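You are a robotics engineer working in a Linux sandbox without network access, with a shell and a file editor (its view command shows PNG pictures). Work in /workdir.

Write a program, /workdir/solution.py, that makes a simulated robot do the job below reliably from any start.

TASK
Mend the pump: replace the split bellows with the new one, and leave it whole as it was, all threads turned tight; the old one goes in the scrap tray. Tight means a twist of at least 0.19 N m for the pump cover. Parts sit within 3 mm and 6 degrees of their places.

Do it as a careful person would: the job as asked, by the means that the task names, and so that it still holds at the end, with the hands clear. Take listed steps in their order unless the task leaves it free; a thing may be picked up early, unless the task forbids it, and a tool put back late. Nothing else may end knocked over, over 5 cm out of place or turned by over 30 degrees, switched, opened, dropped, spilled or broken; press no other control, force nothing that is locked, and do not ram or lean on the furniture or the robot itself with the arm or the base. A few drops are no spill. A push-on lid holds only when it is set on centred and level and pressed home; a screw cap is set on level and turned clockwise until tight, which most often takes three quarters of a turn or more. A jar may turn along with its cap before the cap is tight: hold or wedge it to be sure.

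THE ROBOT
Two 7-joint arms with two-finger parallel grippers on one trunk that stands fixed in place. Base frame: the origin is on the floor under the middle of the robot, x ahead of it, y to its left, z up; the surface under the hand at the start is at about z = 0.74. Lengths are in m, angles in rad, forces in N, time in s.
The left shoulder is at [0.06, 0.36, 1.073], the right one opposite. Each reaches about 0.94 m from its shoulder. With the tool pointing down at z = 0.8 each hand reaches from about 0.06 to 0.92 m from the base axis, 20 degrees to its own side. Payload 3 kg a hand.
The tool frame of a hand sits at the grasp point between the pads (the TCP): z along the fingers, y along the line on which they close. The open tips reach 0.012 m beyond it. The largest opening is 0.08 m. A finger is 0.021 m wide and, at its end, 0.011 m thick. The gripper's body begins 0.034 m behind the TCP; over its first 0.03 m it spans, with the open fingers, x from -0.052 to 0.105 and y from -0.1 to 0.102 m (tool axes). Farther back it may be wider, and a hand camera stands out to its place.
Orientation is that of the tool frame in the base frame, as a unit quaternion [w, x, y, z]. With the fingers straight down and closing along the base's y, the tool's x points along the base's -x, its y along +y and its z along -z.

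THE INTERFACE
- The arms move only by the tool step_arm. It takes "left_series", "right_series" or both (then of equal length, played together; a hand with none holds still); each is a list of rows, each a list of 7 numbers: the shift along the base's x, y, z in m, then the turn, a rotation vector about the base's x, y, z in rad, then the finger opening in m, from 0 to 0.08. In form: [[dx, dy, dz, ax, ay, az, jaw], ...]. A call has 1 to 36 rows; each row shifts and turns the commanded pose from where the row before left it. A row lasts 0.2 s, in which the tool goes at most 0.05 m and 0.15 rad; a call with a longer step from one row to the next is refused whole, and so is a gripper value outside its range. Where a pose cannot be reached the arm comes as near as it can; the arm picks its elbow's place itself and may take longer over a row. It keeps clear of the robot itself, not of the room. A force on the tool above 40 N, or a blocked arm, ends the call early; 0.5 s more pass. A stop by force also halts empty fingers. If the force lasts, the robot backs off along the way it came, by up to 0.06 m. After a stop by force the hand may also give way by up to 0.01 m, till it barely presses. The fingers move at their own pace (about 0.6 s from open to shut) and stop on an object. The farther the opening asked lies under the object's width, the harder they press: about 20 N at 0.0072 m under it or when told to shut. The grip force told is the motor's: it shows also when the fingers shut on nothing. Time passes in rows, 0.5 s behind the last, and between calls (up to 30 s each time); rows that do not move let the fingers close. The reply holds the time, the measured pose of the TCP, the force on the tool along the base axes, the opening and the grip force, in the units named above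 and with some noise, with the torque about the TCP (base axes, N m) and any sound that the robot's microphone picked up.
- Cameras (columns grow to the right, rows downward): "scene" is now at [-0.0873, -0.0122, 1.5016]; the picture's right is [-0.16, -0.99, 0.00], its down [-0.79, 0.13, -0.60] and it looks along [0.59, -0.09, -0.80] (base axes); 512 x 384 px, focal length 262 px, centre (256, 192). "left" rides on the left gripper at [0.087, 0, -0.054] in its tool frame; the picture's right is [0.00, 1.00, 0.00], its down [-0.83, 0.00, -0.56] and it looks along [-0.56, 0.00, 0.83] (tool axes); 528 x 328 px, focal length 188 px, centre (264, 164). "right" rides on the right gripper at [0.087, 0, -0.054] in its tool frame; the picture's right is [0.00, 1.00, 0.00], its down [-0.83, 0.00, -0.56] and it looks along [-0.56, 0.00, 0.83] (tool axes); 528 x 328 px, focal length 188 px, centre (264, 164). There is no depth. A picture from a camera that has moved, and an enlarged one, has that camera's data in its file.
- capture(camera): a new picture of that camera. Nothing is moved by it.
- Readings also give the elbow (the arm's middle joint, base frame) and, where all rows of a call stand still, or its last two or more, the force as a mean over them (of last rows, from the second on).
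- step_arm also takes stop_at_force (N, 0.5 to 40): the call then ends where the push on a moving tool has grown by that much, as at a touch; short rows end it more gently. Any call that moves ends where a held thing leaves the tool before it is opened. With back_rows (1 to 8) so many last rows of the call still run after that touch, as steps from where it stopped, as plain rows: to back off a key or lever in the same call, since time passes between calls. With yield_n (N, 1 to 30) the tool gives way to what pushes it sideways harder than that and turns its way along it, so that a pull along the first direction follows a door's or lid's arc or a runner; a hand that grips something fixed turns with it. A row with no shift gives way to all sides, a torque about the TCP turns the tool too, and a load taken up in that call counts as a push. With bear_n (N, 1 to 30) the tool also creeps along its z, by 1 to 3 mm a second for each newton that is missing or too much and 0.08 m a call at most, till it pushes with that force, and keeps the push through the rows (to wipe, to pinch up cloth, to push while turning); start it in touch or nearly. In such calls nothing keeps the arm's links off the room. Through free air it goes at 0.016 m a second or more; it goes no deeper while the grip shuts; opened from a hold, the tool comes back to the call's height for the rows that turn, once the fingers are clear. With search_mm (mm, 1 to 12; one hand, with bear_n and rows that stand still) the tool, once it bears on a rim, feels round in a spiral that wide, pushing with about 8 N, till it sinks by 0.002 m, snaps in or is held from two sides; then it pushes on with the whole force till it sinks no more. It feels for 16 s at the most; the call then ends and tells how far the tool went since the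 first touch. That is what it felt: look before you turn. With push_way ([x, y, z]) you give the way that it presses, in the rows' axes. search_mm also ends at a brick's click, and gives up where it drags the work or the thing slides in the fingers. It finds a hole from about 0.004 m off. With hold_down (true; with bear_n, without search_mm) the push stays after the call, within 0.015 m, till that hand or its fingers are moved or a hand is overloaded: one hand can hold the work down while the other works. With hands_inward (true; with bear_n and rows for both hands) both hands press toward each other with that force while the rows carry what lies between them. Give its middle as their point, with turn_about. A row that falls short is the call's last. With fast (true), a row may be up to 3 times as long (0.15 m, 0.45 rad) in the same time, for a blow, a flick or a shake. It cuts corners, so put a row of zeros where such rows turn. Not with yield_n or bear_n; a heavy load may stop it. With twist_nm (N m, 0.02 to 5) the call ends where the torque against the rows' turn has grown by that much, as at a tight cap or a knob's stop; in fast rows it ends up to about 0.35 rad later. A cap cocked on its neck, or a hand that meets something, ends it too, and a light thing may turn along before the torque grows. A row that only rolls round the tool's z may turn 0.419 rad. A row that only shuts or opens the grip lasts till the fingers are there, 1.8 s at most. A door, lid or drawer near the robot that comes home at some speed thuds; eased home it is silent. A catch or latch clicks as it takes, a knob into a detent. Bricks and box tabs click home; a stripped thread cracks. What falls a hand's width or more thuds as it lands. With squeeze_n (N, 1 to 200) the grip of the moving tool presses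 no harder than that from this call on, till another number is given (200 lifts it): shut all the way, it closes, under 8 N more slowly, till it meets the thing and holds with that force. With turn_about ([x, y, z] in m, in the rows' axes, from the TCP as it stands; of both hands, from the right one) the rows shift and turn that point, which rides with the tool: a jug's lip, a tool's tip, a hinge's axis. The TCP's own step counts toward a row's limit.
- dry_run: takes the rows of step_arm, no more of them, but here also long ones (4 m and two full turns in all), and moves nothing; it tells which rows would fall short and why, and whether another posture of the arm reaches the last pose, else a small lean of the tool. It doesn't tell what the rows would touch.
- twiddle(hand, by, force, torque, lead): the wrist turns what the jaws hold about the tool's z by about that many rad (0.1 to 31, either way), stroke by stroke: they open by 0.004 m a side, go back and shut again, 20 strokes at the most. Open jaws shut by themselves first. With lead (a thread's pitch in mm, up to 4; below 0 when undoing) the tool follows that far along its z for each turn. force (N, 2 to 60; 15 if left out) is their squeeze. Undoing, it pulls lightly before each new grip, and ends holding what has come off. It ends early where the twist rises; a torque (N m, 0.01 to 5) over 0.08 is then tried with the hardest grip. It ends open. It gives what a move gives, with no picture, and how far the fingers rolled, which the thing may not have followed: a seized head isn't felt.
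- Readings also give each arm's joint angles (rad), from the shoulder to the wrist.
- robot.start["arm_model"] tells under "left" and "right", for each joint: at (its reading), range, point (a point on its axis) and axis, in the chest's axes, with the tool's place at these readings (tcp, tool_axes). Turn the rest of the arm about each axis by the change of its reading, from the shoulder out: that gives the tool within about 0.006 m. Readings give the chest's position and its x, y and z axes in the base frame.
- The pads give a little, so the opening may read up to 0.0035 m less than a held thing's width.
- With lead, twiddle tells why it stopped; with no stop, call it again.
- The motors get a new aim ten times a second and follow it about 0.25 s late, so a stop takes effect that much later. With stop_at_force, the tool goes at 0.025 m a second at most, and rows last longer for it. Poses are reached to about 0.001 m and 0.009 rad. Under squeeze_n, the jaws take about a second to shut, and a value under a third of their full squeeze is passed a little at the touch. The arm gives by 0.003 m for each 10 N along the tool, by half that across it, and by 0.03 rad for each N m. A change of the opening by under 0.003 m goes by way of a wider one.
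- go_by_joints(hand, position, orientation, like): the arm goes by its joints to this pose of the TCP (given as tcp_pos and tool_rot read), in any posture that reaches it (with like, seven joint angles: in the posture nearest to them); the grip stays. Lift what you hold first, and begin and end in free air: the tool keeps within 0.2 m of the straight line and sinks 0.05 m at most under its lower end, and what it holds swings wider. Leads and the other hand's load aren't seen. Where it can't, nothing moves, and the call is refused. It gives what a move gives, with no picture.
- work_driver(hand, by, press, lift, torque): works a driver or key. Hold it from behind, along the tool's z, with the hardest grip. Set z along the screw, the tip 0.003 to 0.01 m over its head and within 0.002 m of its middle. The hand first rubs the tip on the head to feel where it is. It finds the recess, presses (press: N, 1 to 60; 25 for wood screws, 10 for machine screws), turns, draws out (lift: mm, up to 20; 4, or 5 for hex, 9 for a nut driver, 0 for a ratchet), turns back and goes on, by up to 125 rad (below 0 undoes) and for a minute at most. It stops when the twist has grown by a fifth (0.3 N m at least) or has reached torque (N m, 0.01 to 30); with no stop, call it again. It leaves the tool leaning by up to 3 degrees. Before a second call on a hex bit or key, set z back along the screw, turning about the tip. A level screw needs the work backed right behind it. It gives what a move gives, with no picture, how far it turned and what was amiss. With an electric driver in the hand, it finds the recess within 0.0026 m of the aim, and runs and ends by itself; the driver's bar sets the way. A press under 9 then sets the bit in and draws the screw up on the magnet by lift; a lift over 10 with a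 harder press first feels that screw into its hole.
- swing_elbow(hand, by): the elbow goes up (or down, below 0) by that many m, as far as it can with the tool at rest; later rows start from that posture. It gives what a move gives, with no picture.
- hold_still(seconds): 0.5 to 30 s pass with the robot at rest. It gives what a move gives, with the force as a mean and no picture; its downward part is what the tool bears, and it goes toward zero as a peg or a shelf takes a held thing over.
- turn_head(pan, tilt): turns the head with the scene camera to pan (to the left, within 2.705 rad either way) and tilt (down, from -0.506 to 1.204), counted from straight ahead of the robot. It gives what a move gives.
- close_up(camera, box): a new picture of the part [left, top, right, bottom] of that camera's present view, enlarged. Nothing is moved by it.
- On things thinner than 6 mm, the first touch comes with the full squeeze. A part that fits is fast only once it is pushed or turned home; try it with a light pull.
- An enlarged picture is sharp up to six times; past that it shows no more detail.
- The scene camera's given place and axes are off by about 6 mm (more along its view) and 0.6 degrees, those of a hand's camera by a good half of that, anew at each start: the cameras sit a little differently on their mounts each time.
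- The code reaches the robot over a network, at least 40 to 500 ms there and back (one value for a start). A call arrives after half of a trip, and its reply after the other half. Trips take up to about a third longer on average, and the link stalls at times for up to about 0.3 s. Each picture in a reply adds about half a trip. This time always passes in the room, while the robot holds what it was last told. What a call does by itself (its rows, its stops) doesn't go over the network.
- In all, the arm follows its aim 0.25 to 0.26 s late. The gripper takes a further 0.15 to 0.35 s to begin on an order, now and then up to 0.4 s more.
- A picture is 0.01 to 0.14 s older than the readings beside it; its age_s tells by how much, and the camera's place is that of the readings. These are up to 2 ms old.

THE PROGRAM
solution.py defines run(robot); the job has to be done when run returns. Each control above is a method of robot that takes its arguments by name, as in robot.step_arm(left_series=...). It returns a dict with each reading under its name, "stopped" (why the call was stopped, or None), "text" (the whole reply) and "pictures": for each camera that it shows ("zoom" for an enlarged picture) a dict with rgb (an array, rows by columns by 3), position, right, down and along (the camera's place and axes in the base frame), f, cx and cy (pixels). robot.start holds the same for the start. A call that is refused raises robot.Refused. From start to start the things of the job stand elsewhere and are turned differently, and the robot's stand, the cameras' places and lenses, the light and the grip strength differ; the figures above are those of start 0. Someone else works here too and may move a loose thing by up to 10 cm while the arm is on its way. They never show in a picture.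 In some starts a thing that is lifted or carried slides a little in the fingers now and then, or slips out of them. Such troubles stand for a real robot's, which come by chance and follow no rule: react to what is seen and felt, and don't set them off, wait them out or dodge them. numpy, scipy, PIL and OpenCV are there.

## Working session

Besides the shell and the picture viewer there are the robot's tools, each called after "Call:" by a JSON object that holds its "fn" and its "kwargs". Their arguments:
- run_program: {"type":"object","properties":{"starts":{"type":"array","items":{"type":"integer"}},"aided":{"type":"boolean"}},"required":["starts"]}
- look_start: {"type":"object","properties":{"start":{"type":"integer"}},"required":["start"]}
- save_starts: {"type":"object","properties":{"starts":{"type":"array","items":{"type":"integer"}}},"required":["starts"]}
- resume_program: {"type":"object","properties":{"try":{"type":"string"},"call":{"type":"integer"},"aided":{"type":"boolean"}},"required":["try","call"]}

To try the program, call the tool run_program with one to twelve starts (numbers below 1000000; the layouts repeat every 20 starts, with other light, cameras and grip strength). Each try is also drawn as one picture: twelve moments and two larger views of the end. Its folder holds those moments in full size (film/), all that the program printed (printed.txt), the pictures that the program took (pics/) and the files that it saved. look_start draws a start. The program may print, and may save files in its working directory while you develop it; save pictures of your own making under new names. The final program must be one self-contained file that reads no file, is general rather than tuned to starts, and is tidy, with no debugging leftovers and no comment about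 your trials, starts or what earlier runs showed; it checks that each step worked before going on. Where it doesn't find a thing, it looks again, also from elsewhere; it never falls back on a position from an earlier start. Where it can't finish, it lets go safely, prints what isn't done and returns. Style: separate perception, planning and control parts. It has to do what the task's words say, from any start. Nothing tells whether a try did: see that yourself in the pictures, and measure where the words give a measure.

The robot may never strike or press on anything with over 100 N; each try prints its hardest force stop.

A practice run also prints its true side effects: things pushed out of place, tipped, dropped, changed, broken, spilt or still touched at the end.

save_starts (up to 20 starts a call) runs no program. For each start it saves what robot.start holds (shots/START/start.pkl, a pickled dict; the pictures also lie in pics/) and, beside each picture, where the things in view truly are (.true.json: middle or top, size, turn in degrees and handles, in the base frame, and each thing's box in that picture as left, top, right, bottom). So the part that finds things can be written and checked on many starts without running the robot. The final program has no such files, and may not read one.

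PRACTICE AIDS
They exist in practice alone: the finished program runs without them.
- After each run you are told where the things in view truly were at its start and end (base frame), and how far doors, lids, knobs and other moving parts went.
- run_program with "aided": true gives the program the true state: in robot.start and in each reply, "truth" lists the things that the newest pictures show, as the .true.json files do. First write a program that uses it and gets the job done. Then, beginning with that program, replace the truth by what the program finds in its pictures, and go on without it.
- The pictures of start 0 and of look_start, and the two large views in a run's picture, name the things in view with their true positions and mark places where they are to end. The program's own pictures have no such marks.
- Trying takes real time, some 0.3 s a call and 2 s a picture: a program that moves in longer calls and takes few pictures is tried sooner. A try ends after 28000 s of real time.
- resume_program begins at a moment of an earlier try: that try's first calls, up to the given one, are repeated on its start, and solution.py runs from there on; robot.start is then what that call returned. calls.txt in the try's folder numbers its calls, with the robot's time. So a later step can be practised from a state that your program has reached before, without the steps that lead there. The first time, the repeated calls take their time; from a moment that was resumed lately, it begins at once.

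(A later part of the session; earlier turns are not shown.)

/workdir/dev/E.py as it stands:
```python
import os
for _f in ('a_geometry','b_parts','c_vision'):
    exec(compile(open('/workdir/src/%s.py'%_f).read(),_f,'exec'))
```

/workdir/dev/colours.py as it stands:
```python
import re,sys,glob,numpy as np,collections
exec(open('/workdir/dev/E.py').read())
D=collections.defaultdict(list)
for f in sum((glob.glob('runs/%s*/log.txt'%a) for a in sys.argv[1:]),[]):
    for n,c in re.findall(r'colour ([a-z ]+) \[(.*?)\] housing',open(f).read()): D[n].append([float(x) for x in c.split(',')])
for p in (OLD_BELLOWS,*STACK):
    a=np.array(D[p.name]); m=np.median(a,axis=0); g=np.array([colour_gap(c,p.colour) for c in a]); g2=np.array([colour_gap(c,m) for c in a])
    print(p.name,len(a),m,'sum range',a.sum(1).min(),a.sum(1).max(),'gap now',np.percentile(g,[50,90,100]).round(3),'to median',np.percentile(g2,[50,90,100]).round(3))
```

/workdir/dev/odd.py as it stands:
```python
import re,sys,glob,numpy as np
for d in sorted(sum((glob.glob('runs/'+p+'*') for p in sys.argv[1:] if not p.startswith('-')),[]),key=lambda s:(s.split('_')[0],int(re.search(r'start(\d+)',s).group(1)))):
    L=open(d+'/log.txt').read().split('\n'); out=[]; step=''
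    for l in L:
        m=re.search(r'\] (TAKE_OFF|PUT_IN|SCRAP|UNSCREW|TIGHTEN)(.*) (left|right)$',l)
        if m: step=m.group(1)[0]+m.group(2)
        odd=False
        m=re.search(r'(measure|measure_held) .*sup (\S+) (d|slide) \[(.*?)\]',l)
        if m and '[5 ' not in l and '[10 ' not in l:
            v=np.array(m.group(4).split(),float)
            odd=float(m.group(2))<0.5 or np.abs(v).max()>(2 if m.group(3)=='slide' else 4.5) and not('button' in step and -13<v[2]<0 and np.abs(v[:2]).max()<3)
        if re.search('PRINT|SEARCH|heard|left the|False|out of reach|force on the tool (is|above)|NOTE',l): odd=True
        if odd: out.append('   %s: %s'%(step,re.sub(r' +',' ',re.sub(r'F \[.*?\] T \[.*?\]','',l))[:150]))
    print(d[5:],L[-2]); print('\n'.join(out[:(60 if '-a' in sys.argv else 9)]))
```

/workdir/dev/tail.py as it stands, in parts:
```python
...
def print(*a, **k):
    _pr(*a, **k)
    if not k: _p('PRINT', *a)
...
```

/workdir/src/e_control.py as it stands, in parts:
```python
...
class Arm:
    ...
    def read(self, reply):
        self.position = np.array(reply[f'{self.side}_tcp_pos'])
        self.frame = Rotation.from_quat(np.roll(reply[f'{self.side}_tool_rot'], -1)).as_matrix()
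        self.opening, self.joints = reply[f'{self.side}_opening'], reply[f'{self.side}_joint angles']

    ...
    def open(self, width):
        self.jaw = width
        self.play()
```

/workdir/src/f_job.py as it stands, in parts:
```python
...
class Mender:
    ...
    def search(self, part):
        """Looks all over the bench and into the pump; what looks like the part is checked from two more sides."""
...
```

Call:
{"fn": "run_program", "kwargs": {"starts": [14,15,16,17,18,19,20,21,22,23]}}

```text
start 14: the program ran to its end; ended at 553 s after 388 calls; force stops 0; side effects: none; picture: runs/036_start14/film.png
truly, at the start (base frame, m): new bellows middle [0.658, 0.114, 0.763], turned -164.0 degrees; pump button middle [0.53, -0.12, 0.818], turned -90.0 degrees; pump cover middle [0.53, -0.12, 0.814], turned -90.0 degrees; scrap tray top [0.454, 0.079, 0.744], turned -85.0 degrees; pump lid housing middle [0.52, -0.12, 0.779], turned -90.0 degrees; scrap tray middle [0.454, 0.079, 0.755], turned -85.0 degrees; leaflet middle [0.896, -0.147, 0.873], turned -83.0 degrees
truly, at the end (base frame, m): new bellows middle [0.532, -0.119, 0.778], turned -163.0 degrees; pump button middle [0.531, -0.119, 0.818], turned -90.0 degrees; pump cover middle [0.531, -0.119, 0.814], turned -25.0 degrees; split bellows middle [0.454, 0.079, 0.767], turned -89.0 degrees; scrap tray top [0.454, 0.079, 0.744], turned -85.0 degrees; spare stopper middle [0.5, -0.65, 0.755], turned 90.0 degrees; cream spares box left inner wall middle [0.507, -0.772, 0.741], turned to 0.0 degrees (shut 90.0, open 0.0); cream spares box left wall top middle [0.507, -0.804, 0.741], turned to 0.0 degrees (shut 90.0, open 0.0)
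truly, parts that move: cream spares box left inner wall turns from 90 (shut) to 0 (open) degrees: 0 at the start, 0 to 0 on the way, 0 at the end; cream spares box left back ear turns from 90 (shut) to 0 (open) degrees: 0 at the start, 0 to 0 on the way, 0 at the end; cream spares box left outer wall turns from 90 (shut) to 0 (open) degrees: -0 at the start, -0 to -0 on the way, -0 at the end; cream spares box left lid wing turns from 90 (shut) to 0 (open) degrees: 0 at the start, 0 to 0 on the way, 0 at the end; cream spares box left front ear turns from 90 (shut) to 0 (open) degrees: -0 at the start, -0 to -0 on the way, -0 at the end; cream spares box left wall top turns from 90 (shut) to 0 (open) degrees: 0 at the start, 0 to 0 on the way, 0 at the end
The pump is mended.

start 15: the program ran to its end; ended at 653 s after 422 calls; force stops 0; side effects: none; picture: runs/036_start15/film.png
truly, at the start (base frame, m): new bellows middle [0.741, -0.051, 0.763], turned 12.0 degrees; pump button middle [0.63, -0.22, 0.818], turned -90.0 degrees; pump cover middle [0.63, -0.22, 0.814], turned -90.0 degrees; scrap tray top [0.555, -0.02, 0.744], turned -66.0 degrees; scrap tray middle [0.555, -0.02, 0.755], turned -66.0 degrees; pump lid housing middle [0.62, -0.22, 0.779], turned -90.0 degrees
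truly, at the end (base frame, m): new bellows middle [0.63, -0.22, 0.778], turned 12.0 degrees; pump button middle [0.629, -0.221, 0.818], turned -89.0 degrees; pump cover middle [0.629, -0.22, 0.814], turned -24.0 degrees; split bellows middle [0.555, -0.022, 0.767], turned -90.0 degrees; scrap tray top [0.555, -0.02, 0.744], turned -66.0 degrees; spare stopper middle [0.6, -0.75, 0.755], turned 90.0 degrees; pump lid housing middle [0.619, -0.22, 0.779], turned -89.0 degrees
truly, parts that move: cream spares box left inner wall turns from 90 (shut) to 0 (open) degrees: 0 at the start, 0 to 0 on the way, 0 at the end; cream spares box left wall top turns from 90 (shut) to 0 (open) degrees: 0 at the start, 0 to 0 on the way, 0 at the end; cream spares box left back ear turns from 90 (shut) to 0 (open) degrees: 0 at the start, 0 to 0 on the way, 0 at the end; cream spares box left outer wall turns from 90 (shut) to 0 (open) degrees: -0 at the start, -0 to -0 on the way, -0 at the end; cream spares box left lid wing turns from 90 (shut) to 0 (open) degrees: 0 at the start, 0 to 0 on the way, 0 at the end; cream spares box left front ear turns from 90 (shut) to 0 (open) degrees: -0 at the start, -0 to -0 on the way, -0 at the end
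The pump is mended.

start 16: the program ran to its end; ended at 670 s after 420 calls; force stops 0; side effects: none; picture: runs/036_start16/film.png
truly, at the start (base frame, m): new bellows middle [0.698, 0.002, 0.763], turned -79.0 degrees; pump button middle [0.53, -0.07, 0.818], turned -90.0 degrees; pump cover middle [0.53, -0.07, 0.814], turned -90.0 degrees; scrap tray top [0.537, 0.195, 0.744], turned -16.0 degrees; scrap tray middle [0.537, 0.195, 0.755], turned -16.0 degrees; pump lid housing middle [0.52, -0.07, 0.779], turned -90.0 degrees; leaflet middle [0.908, -0.091, 0.873], turned -88.0 degrees
truly, at the end (base frame, m): new bellows middle [0.531, -0.072, 0.778], turned -81.0 degrees; pump button middle [0.531, -0.072, 0.818], turned -87.0 degrees; pump cover middle [0.53, -0.071, 0.814], turned -23.0 degrees; split bellows middle [0.537, 0.195, 0.767], turned -91.0 degrees; scrap tray top [0.537, 0.196, 0.744], turned -16.0 degrees; spare stopper middle [0.5, -0.6, 0.755], turned 90.0 degrees; cream spares box left inner wall middle [0.507, -0.722, 0.741], turned to 0.0 degrees (shut 90.0, open 0.0); cream spares box left wall top middle [0.507, -0.754, 0.741], turned to 0.0 degrees (shut 90.0, open 0.0); cream spares box left front ear middle [0.424, -0.797, 0.741], turned to -0.0 degrees (shut 90.0, open 0.0); cream spares box left outer wall middle [0.507, -0.787, 0.741], turned to -0.0 degrees (shut 90.0, open 0.0); scrap tray middle [0.537, 0.196, 0.755], turned -16.0 degrees
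truly, parts that move: cream spares box left inner wall turns from 90 (shut) to 0 (open) degrees: 0 at the start, 0 to 0 on the way, 0 at the end; cream spares box left wall top turns from 90 (shut) to 0 (open) degrees: 0 at the start, 0 to 0 on the way, 0 at the end; cream spares box left front ear turns from 90 (shut) to 0 (open) degrees: -0 at the start, -0 to -0 on the way, -0 at the end; cream spares box left outer wall turns from 90 (shut) to 0 (open) degrees: -0 at the start, -0 to -0 on the way, -0 at the end; cream spares box left back ear turns from 90 (shut) to 0 (open) degrees: 0 at the start, 0 to 0 on the way, 0 at the end; cream spares box left lid wing turns from 90 (shut) to 0 (open) degrees: 0 at the start, 0 to 0 on the way, 0 at the end
The pump is mended.

start 17: the program ran to its end; ended at 566 s after 392 calls; force stops 0; side effects: none; picture: runs/036_start17/film.png
truly, at the start (base frame, m): new bellows middle [0.636, 0.001, 0.763], turned -112.0 degrees; pump button middle [0.43, -0.22, 0.818], turned -90.0 degrees; pump cover middle [0.43, -0.22, 0.814], turned -90.0 degrees; scrap tray top [0.407, 0.017, 0.744], turned -67.0 degrees; scrap tray middle [0.407, 0.017, 0.755], turned -67.0 degrees; pump lid housing middle [0.42, -0.22, 0.779], turned -90.0 degrees; leaflet middle [0.776, -0.298, 0.873], turned -101.0 degrees
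truly, at the end (base frame, m): new bellows middle [0.431, -0.22, 0.778], turned -112.0 degrees; pump button middle [0.432, -0.22, 0.818], turned -89.0 degrees; pump cover middle [0.431, -0.219, 0.814], turned -20.0 degrees; split bellows middle [0.407, 0.016, 0.767], turned -89.0 degrees; scrap tray top [0.407, 0.017, 0.744], turned -67.0 degrees; spare stopper middle [0.4, -0.75, 0.755], turned 90.0 degrees; pump lid housing middle [0.421, -0.22, 0.779], turned -89.0 degrees
truly, parts that move: cream spares box left inner wall turns from 90 (shut) to 0 (open) degrees: 0 at the start, 0 to 0 on the way, 0 at the end; cream spares box left wall top turns from 90 (shut) to 0 (open) degrees: 0 at the start, 0 to 0 on the way, 0 at the end; cream spares box left back ear turns from 90 (shut) to 0 (open) degrees: 0 at the start, 0 to 0 on the way, 0 at the end; cream spares box left outer wall turns from 90 (shut) to 0 (open) degrees: -0 at the start, -0 to -0 on the way, -0 at the end; cream spares box left lid wing turns from 90 (shut) to 0 (open) degrees: 0 at the start, 0 to 0 on the way, 0 at the end; cream spares box left front ear turns from 90 (shut) to 0 (open) degrees: -0 at the start, -0 to -0 on the way, -0 at the end
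The pump is mended.

start 18: the program ran to its end; ended at 718 s after 446 calls; force stops 0; side effects: none; picture: runs/036_start18/film.png
truly, at the start (base frame, m): new bellows middle [0.757, 0.158, 0.763], turned 36.0 degrees; pump button middle [0.63, -0.02, 0.818], turned -90.0 degrees; pump cover middle [0.63, -0.02, 0.814], turned -90.0 degrees; scrap tray top [0.58, 0.178, 0.744], turned -103.0 degrees; scrap tray middle [0.58, 0.178, 0.755], turned -103.0 degrees; pump lid housing middle [0.62, -0.02, 0.779], turned -90.0 degrees; spare stopper middle [0.6, -0.55, 0.755], turned 90.0 degrees
truly, at the end (base frame, m): new bellows middle [0.628, -0.019, 0.778], turned 36.0 degrees; pump button middle [0.628, -0.02, 0.818], turned -90.0 degrees; pump cover middle [0.629, -0.02, 0.814], turned -21.0 degrees; split bellows middle [0.58, 0.178, 0.767], turned -90.0 degrees; scrap tray top [0.58, 0.178, 0.744], turned -103.0 degrees; spare stopper middle [0.6, -0.55, 0.755], turned 90.0 degrees; cream spares box left inner wall middle [0.607, -0.672, 0.741], turned to 0.0 degrees (shut 90.0, open 0.0); cream spares box left front ear middle [0.524, -0.747, 0.741], turned to -0.0 degrees (shut 90.0, open 0.0); cream spares box left wall top middle [0.607, -0.704, 0.741], turned to 0.0 degrees (shut 90.0, open 0.0); cream spares box left outer wall middle [0.607, -0.737, 0.741], turned to -0.0 degrees (shut 90.0, open 0.0)
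truly, parts that move: cream spares box left inner wall turns from 90 (shut) to 0 (open) degrees: 0 at the start, 0 to 0 on the way, 0 at the end; cream spares box left front ear turns from 90 (shut) to 0 (open) degrees: -0 at the start, -0 to -0 on the way, -0 at the end; cream spares box left wall top turns from 90 (shut) to 0 (open) degrees: 0 at the start, 0 to 0 on the way, 0 at the end; cream spares box left outer wall turns from 90 (shut) to 0 (open) degrees: -0 at the start, -0 to -0 on the way, -0 at the end; cream spares box left back ear turns from 90 (shut) to 0 (open) degrees: 0 at the start, 0 to 0 on the way, 0 at the end; cream spares box left lid wing turns from 90 (shut) to 0 (open) degrees: 0 at the start, 0 to 0 on the way, 0 at the end
The pump is mended.

start 19: the program ran to its end; ended at 545 s after 391 calls; force stops 0; side effects: none; picture: runs/036_start19/film.png
truly, at the start (base frame, m): new bellows middle [0.589, -0.109, 0.763], turned -94.0 degrees; pump button middle [0.43, -0.17, 0.818], turned -90.0 degrees; pump cover middle [0.43, -0.17, 0.814], turned -90.0 degrees; scrap tray top [0.474, 0.042, 0.744], turned -176.0 degrees; scrap tray middle [0.474, 0.042, 0.755], turned -176.0 degrees; leaflet middle [0.784, -0.049, 0.873], turned -99.0 degrees; pump lid housing middle [0.42, -0.17, 0.779], turned -90.0 degrees
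truly, at the end (base frame, m): new bellows middle [0.43, -0.169, 0.778], turned -94.0 degrees; pump button middle [0.43, -0.171, 0.818], turned -79.0 degrees; pump cover middle [0.43, -0.17, 0.814], turned -25.0 degrees; split bellows middle [0.474, 0.043, 0.767], turned -89.0 degrees; scrap tray top [0.474, 0.042, 0.744], turned -176.0 degrees; spare stopper middle [0.4, -0.7, 0.755], turned 90.0 degrees; pump lid housing middle [0.42, -0.17, 0.779], turned -89.0 degrees
truly, parts that move: cream spares box left inner wall turns from 90 (shut) to 0 (open) degrees: 0 at the start, 0 to 0 on the way, 0 at the end; cream spares box left wall top turns from 90 (shut) to 0 (open) degrees: 0 at the start, 0 to 0 on the way, 0 at the end; cream spares box left back ear turns from 90 (shut) to 0 (open) degrees: 0 at the start, 0 to 0 on the way, 0 at the end; cream spares box left outer wall turns from 90 (shut) to 0 (open) degrees: -0 at the start, -0 to -0 on the way, -0 at the end; cream spares box left front ear turns from 90 (shut) to 0 (open) degrees: -0 at the start, -0 to -0 on the way, -0 at the end
The pump is mended.

start 20: the program ran to its end; ended at 578 s after 407 calls; force stops 0; side effects: none; picture: runs/036_start20/film.png
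truly, at the start (base frame, m): new bellows middle [0.561, -0.054, 0.763], turned -6.0 degrees; pump button middle [0.48, -0.22, 0.818], turned -90.0 degrees; pump cover middle [0.48, -0.22, 0.814], turned -90.0 degrees; scrap tray top [0.408, -0.026, 0.744], turned -92.0 degrees; leaflet middle [0.761, -0.082, 0.873], turned -83.0 degrees; scrap tray middle [0.408, -0.026, 0.755], turned -92.0 degrees; pump lid housing middle [0.47, -0.22, 0.779], turned -90.0 degrees; spare stopper middle [0.45, -0.75, 0.755], turned 90.0 degrees
truly, at the end (base frame, m): new bellows middle [0.48, -0.219, 0.778], turned -6.0 degrees; pump button middle [0.479, -0.219, 0.818], turned -103.0 degrees; pump cover middle [0.48, -0.219, 0.814], turned -24.0 degrees; split bellows middle [0.413, -0.028, 0.767], turned -88.0 degrees; scrap tray top [0.408, -0.026, 0.744], turned -92.0 degrees; pump lid housing middle [0.47, -0.219, 0.779], turned -89.0 degrees; spare stopper middle [0.45, -0.75, 0.755], turned 90.0 degrees
truly, parts that move: cream spares box left inner wall turns from 90 (shut) to 0 (open) degrees: 0 at the start, 0 to 0 on the way, 0 at the end; cream spares box left wall top turns from 90 (shut) to 0 (open) degrees: 0 at the start, 0 to 0 on the way, 0 at the end; cream spares box left back ear turns from 90 (shut) to 0 (open) degrees: 0 at the start, 0 to 0 on the way, 0 at the end; cream spares box left outer wall turns from 90 (shut) to 0 (open) degrees: -0 at the start, -0 to -0 on the way, -0 at the end; cream spares box left lid wing turns from 90 (shut) to 0 (open) degrees: 0 at the start, 0 to 0 on the way, 0 at the end; cream spares box left front ear turns from 90 (shut) to 0 (open) degrees: -0 at the start, -0 to -0 on the way, -0 at the end
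The pump is mended.

start 21: the program ran to its end; ended at 626 s after 416 calls; force stops 0; side effects: none; picture: runs/036_start21/film.png
truly, at the start (base frame, m): new bellows middle [0.704, 0.146, 0.763], turned -143.0 degrees; pump button middle [0.58, -0.02, 0.818], turned -90.0 degrees; pump cover middle [0.58, -0.02, 0.814], turned -90.0 degrees; scrap tray top [0.484, 0.154, 0.744], turned -84.0 degrees; pump lid housing middle [0.57, -0.02, 0.779], turned -90.0 degrees; scrap tray middle [0.484, 0.154, 0.755], turned -84.0 degrees; leaflet middle [0.926, -0.002, 0.873], turned -84.0 degrees
truly, at the end (base frame, m): new bellows middle [0.579, -0.021, 0.778], turned -145.0 degrees; pump button middle [0.579, -0.022, 0.818], turned -97.0 degrees; pump cover middle [0.58, -0.021, 0.814], turned -23.0 degrees; split bellows middle [0.482, 0.155, 0.767], turned -89.0 degrees; scrap tray top [0.484, 0.154, 0.744], turned -84.0 degrees; spare stopper middle [0.55, -0.55, 0.755], turned 90.0 degrees; cream spares box left inner wall middle [0.557, -0.672, 0.741], turned to 0.0 degrees (shut 90.0, open 0.0); cream spares box left wall top middle [0.557, -0.704, 0.741], turned to 0.0 degrees (shut 90.0, open 0.0); cream spares box left front ear middle [0.474, -0.747, 0.741], turned to -0.0 degrees (shut 90.0, open 0.0); cream spares box left outer wall middle [0.557, -0.737, 0.741], turned to -0.0 degrees (shut 90.0, open 0.0)
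truly, parts that move: cream spares box left inner wall turns from 90 (shut) to 0 (open) degrees: 0 at the start, 0 to 0 on the way, 0 at the end; cream spares box left front ear turns from 90 (shut) to 0 (open) degrees: -0 at the start, -0 to -0 on the way, -0 at the end; cream spares box left outer wall turns from 90 (shut) to 0 (open) degrees: -0 at the start, -0 to -0 on the way, -0 at the end; cream spares box left back ear turns from 90 (shut) to 0 (open) degrees: 0 at the start, 0 to 0 on the way, 0 at the end; cream spares box left lid wing turns from 90 (shut) to 0 (open) degrees: 0 at the start, 0 to 0 on the way, 0 at the end; cream spares box left wall top turns from 90 (shut) to 0 (open) degrees: 0 at the start, 0 to 0 on the way, 0 at the end
The pump is mended.

start 22: the program ran to its end; ended at 655 s after 407 calls; force stops 0; side effects: none; picture: runs/036_start22/film.png
truly, at the start (base frame, m): new bellows middle [0.584, 0.165, 0.763], turned 28.0 degrees; pump button middle [0.43, -0.07, 0.818], turned -90.0 degrees; pump cover middle [0.43, -0.07, 0.814], turned -90.0 degrees; scrap tray top [0.427, 0.122, 0.744], turned -82.0 degrees; leaflet middle [0.774, -0.003, 0.873], turned -93.0 degrees; scrap tray middle [0.427, 0.122, 0.755], turned -82.0 degrees; pump lid housing middle [0.42, -0.07, 0.779], turned -90.0 degrees
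truly, at the end (base frame, m): new bellows middle [0.428, -0.068, 0.778], turned 33.0 degrees; pump button middle [0.428, -0.068, 0.818], turned -82.0 degrees; pump cover middle [0.429, -0.069, 0.814], turned -22.0 degrees; split bellows middle [0.428, 0.122, 0.767], turned -89.0 degrees; scrap tray top [0.427, 0.122, 0.744], turned -82.0 degrees; spare stopper middle [0.4, -0.6, 0.755], turned 90.0 degrees; cream spares box left inner wall middle [0.407, -0.722, 0.741], turned to 0.0 degrees (shut 90.0, open 0.0); cream spares box left wall top middle [0.407, -0.754, 0.741], turned to 0.0 degrees (shut 90.0, open 0.0); cream spares box left outer wall middle [0.407, -0.787, 0.741], turned to -0.0 degrees (shut 90.0, open 0.0); cream spares box left back ear middle [0.489, -0.797, 0.741], turned to 0.0 degrees (shut 90.0, open 0.0); cream spares box left front ear middle [0.324, -0.797, 0.741], turned to -0.0 degrees (shut 90.0, open 0.0)
truly, parts that move: cream spares box left inner wall turns from 90 (shut) to 0 (open) degrees: 0 at the start, 0 to 0 on the way, 0 at the end; cream spares box left outer wall turns from 90 (shut) to 0 (open) degrees: -0 at the start, -0 to -0 on the way, -0 at the end; cream spares box left back ear turns from 90 (shut) to 0 (open) degrees: 0 at the start, 0 to 0 on the way, 0 at the end; cream spares box left wall top turns from 90 (shut) to 0 (open) degrees: 0 at the start, 0 to 0 on the way, 0 at the end; cream spares box left front ear turns from 90 (shut) to 0 (open) degrees: -0 at the start, -0 to -0 on the way, -0 at the end; cream spares box left lid wing turns from 90 (shut) to 0 (open) degrees: 0 at the start, 0 to 0 on the way, 0 at the end
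The pump is mended.

start 23: the program ran to its end; ended at 655 s after 430 calls; force stops 0; side effects: none; picture: runs/036_start23/film.png
truly, at the start (base frame, m): new bellows middle [0.702, 0.114, 0.763], turned 7.0 degrees; pump button middle [0.63, -0.07, 0.818], turned -90.0 degrees; pump cover middle [0.63, -0.07, 0.814], turned -90.0 degrees; scrap tray top [0.56, 0.207, 0.744], turned -98.0 degrees; scrap tray middle [0.56, 0.207, 0.755], turned -98.0 degrees; pump lid housing middle [0.62, -0.07, 0.779], turned -90.0 degrees
truly, at the end (base frame, m): new bellows middle [0.63, -0.07, 0.778], turned 7.0 degrees; pump button middle [0.629, -0.07, 0.818], turned -88.0 degrees; pump cover middle [0.63, -0.069, 0.814], turned -22.0 degrees; split bellows middle [0.56, 0.206, 0.767], turned -89.0 degrees; scrap tray top [0.56, 0.207, 0.744], turned -98.0 degrees; spare stopper middle [0.6, -0.6, 0.755], turned 90.0 degrees; cream spares box left inner wall middle [0.607, -0.722, 0.741], turned to 0.0 degrees (shut 90.0, open 0.0); scrap tray middle [0.56, 0.207, 0.755], turned -98.0 degrees; cream spares box left wall top middle [0.607, -0.754, 0.741], turned to 0.0 degrees (shut 90.0, open 0.0); cream spares box left front ear middle [0.524, -0.797, 0.741], turned to -0.0 degrees (shut 90.0, open 0.0)
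truly, parts that move: cream spares box left inner wall turns from 90 (shut) to 0 (open) degrees: 0 at the start, 0 to 0 on the way, 0 at the end; cream spares box left wall top turns from 90 (shut) to 0 (open) degrees: 0 at the start, 0 to 0 on the way, 0 at the end; cream spares box left front ear turns from 90 (shut) to 0 (open) degrees: -0 at the start, -0 to -0 on the way, -0 at the end; cream spares box left back ear turns from 90 (shut) to 0 (open) degrees: 0 at the start, 0 to 0 on the way, 0 at the end; cream spares box left outer wall turns from 90 (shut) to 0 (open) degrees: -0 at the start, -0 to -0 on the way, -0 at the end; cream spares box left lid wing turns from 90 (shut) to 0 (open) degrees: 0 at the start, 0 to 0 on the way, 0 at the end
The pump is mended.
```

```bash
cd /workdir; python3 dev/odd.py 036 -a | grep -v "joint 7 at its end\|is mended" | cut -c1-170; python3 dev/colours.py 035 036; cat > dev/seated.py <<'EOF'
# offsets of each part from the housing as measured by the last look at it
import re,sys,glob,numpy as np
for d in sorted(sum((glob.glob('runs/'+p+'*') for p in sys.argv[1:]),[])):
    L=open(d+'/log.txt').read().split('\n'); res={}
    for i,l in enumerate(L):
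        m=re.search(r'colour ([a-z ]+) \[.*housing \((\S+) (\S+) (\S+)',l)
        if m:
            f=re.search(r'find \(\[(.*?)\], .tilt (\d+)',L[i-1]); p=np.array(f.group(1).split(','),float); h=np.array(m.groups()[1:],float)
            res[m.group(1)]='%.1f/%s'%(np.linalg.norm(p[:2]-h[:2])*1000,f.group(2))
    print(d[5:],{k.split()[-1]:v for k,v in res.items() if k!='split bellows'})
EOF
python3 dev/seated.py 035 036
```

```text
036_start14 [388 553] END
036_start15 [422 653] END
036_start16 [420 669] END
036_start17 [392 566] END
036_start18 [446 718] END
036_start19 [391 545] END
036_start20 [407 578] END
   T pump button: [104 146] measure (0.5789 -0.4088 0.7403 tilt 0.0) sup 0.83 d [-0.2 -9.9 0. ] 0.7s
   P new bellows: [205 299] measure (0.5612 -0.0534 0.7398 tilt 0.0) sup 0.69 d [4.1 5.3 0. ] 0.8s
   P pump cover: [342 479] measure_held (0.5598 -0.5176 0.8367 tilt 0.6) sup 0.68 slide [ 0. 0.1 -7.4] 2.2s
036_start21 [416 626] END
036_start22 [407 655] END
   T valve spring: [119 195] measure_held (0.3683 -0.2770 0.8362 tilt 0.2) sup 0.48 slide [-0.5 0.4 0.1] 2.5s
036_start23 [430 655] END
split bellows 48 [141.5  108.75  66.25] sum range 199.0 652.5 gap now [0.027 0.052 0.091] to median [0.026 0.053 0.088]
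new bellows 34 [156.75 140.   128.5 ] sum range 273.0 673.0 gap now [0.019 0.031 0.041] to median [0.02  0.033 0.039]
pressure plate 64 [99. 94. 92.] sum range 186.5 513.0 gap now [0.016 0.029 0.049] to median [0.016 0.028 0.05 ]
vent valve 64 [152.   103.    26.25] sum range 219.0 431.0 gap now [0.027 0.052 0.169] to median [0.025 0.056 0.172]
valve spring 64 [112.75 103.    93.5 ] sum range 245.0 410.0 gap now [0.016 0.027 0.046] to median [0.016 0.027 0.046]
pump button 64 [193.  170.  142.5] sum range 387.0 746.0 gap now [0.015 0.028 0.063] to median [0.014 0.027 0.061]
pump cover 128 [34. 30. 26.] sum range 60.0 132.5 gap now [0.021 0.035 0.056] to median [0.019 0.032 0.05 ]
035_start10 {'cover': '0.8/0', 'button': '0.8/0', 'spring': '1.1/0', 'valve': '0.5/0', 'plate': '0.4/0', 'bellows': '0.9/0'}
035_start11 {'cover': '0.7/0', 'button': '0.5/0', 'spring': '1.9/0', 'valve': '0.6/0', 'plate': '0.7/0', 'bellows': '0.4/0'}
035_start12 {'cover': '0.4/0', 'button': '2.0/0', 'spring': '1.2/2', 'valve': '0.9/0', 'plate': '1.6/0', 'bellows': '1.3/0'}
035_start13 {'cover': '0.6/0', 'button': '0.5/0', 'spring': '0.6/0', 'valve': '0.2/0', 'plate': '0.9/0', 'bellows': '0.5/0'}
035_start8 {'cover': '0.1/0', 'button': '2.2/0', 'spring': '1.3/0', 'valve': '0.6/0', 'plate': '1.4/0', 'bellows': '0.9/0'}
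035_start9 {'cover': '0.9/0', 'button': '0.4/0', 'spring': '1.0/0', 'valve': '0.3/0', 'plate': '1.0/0', 'bellows': '0.9/0'}
036_start14 {'cover': '0.9/0', 'button': '0.4/0', 'spring': '0.9/0', 'valve': '0.0/0', 'plate': '0.6/0', 'bellows': '0.6/0'}
036_start15 {'cover': '1.8/0', 'button': '1.1/0', 'spring': '0.2/0', 'valve': '0.4/0', 'plate': '0.2/0', 'bellows': '0.2/0'}
036_start16 {'cover': '1.1/0', 'button': '1.4/0', 'spring': '0.9/0', 'valve': '1.6/0', 'plate': '0.4/0', 'bellows': '0.2/0'}
036_start17 {'cover': '1.0/0', 'button': '1.1/0', 'spring': '0.2/0', 'valve': '0.4/0', 'plate': '0.3/0', 'bellows': '0.9/0'}
036_start18 {'cover': '1.3/0', 'button': '0.4/0', 'spring': '1.1/0', 'valve': '1.0/0', 'plate': '0.6/0', 'bellows': '0.8/0'}
036_start19 {'cover': '1.6/0', 'button': '0.4/0', 'spring': '1.1/0', 'valve': '1.5/0', 'plate': '0.7/0', 'bellows': '1.0/0'}
036_start20 {'cover': '1.3/0', 'button': '0.6/0', 'spring': '0.8/0', 'valve': '0.2/0', 'plate': '1.3/0', 'bellows': '0.1/0'}
036_start21 {'cover': '0.6/0', 'button': '0.5/0', 'spring': '0.5/0', 'valve': '0.8/0', 'plate': '0.4/0', 'bellows': '0.8/0'}
036_start22 {'cover': '0.2/0', 'button': '1.0/0', 'spring': '0.9/0', 'valve': '0.9/0', 'plate': '0.9/0', 'bellows': '0.4/0'}
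036_start23 {'cover': '1.5/0', 'button': '1.3/0', 'spring': '0.2/0', 'valve': '0.9/0', 'plate': '0.6/0', 'bellows': '0.2/0'}
```

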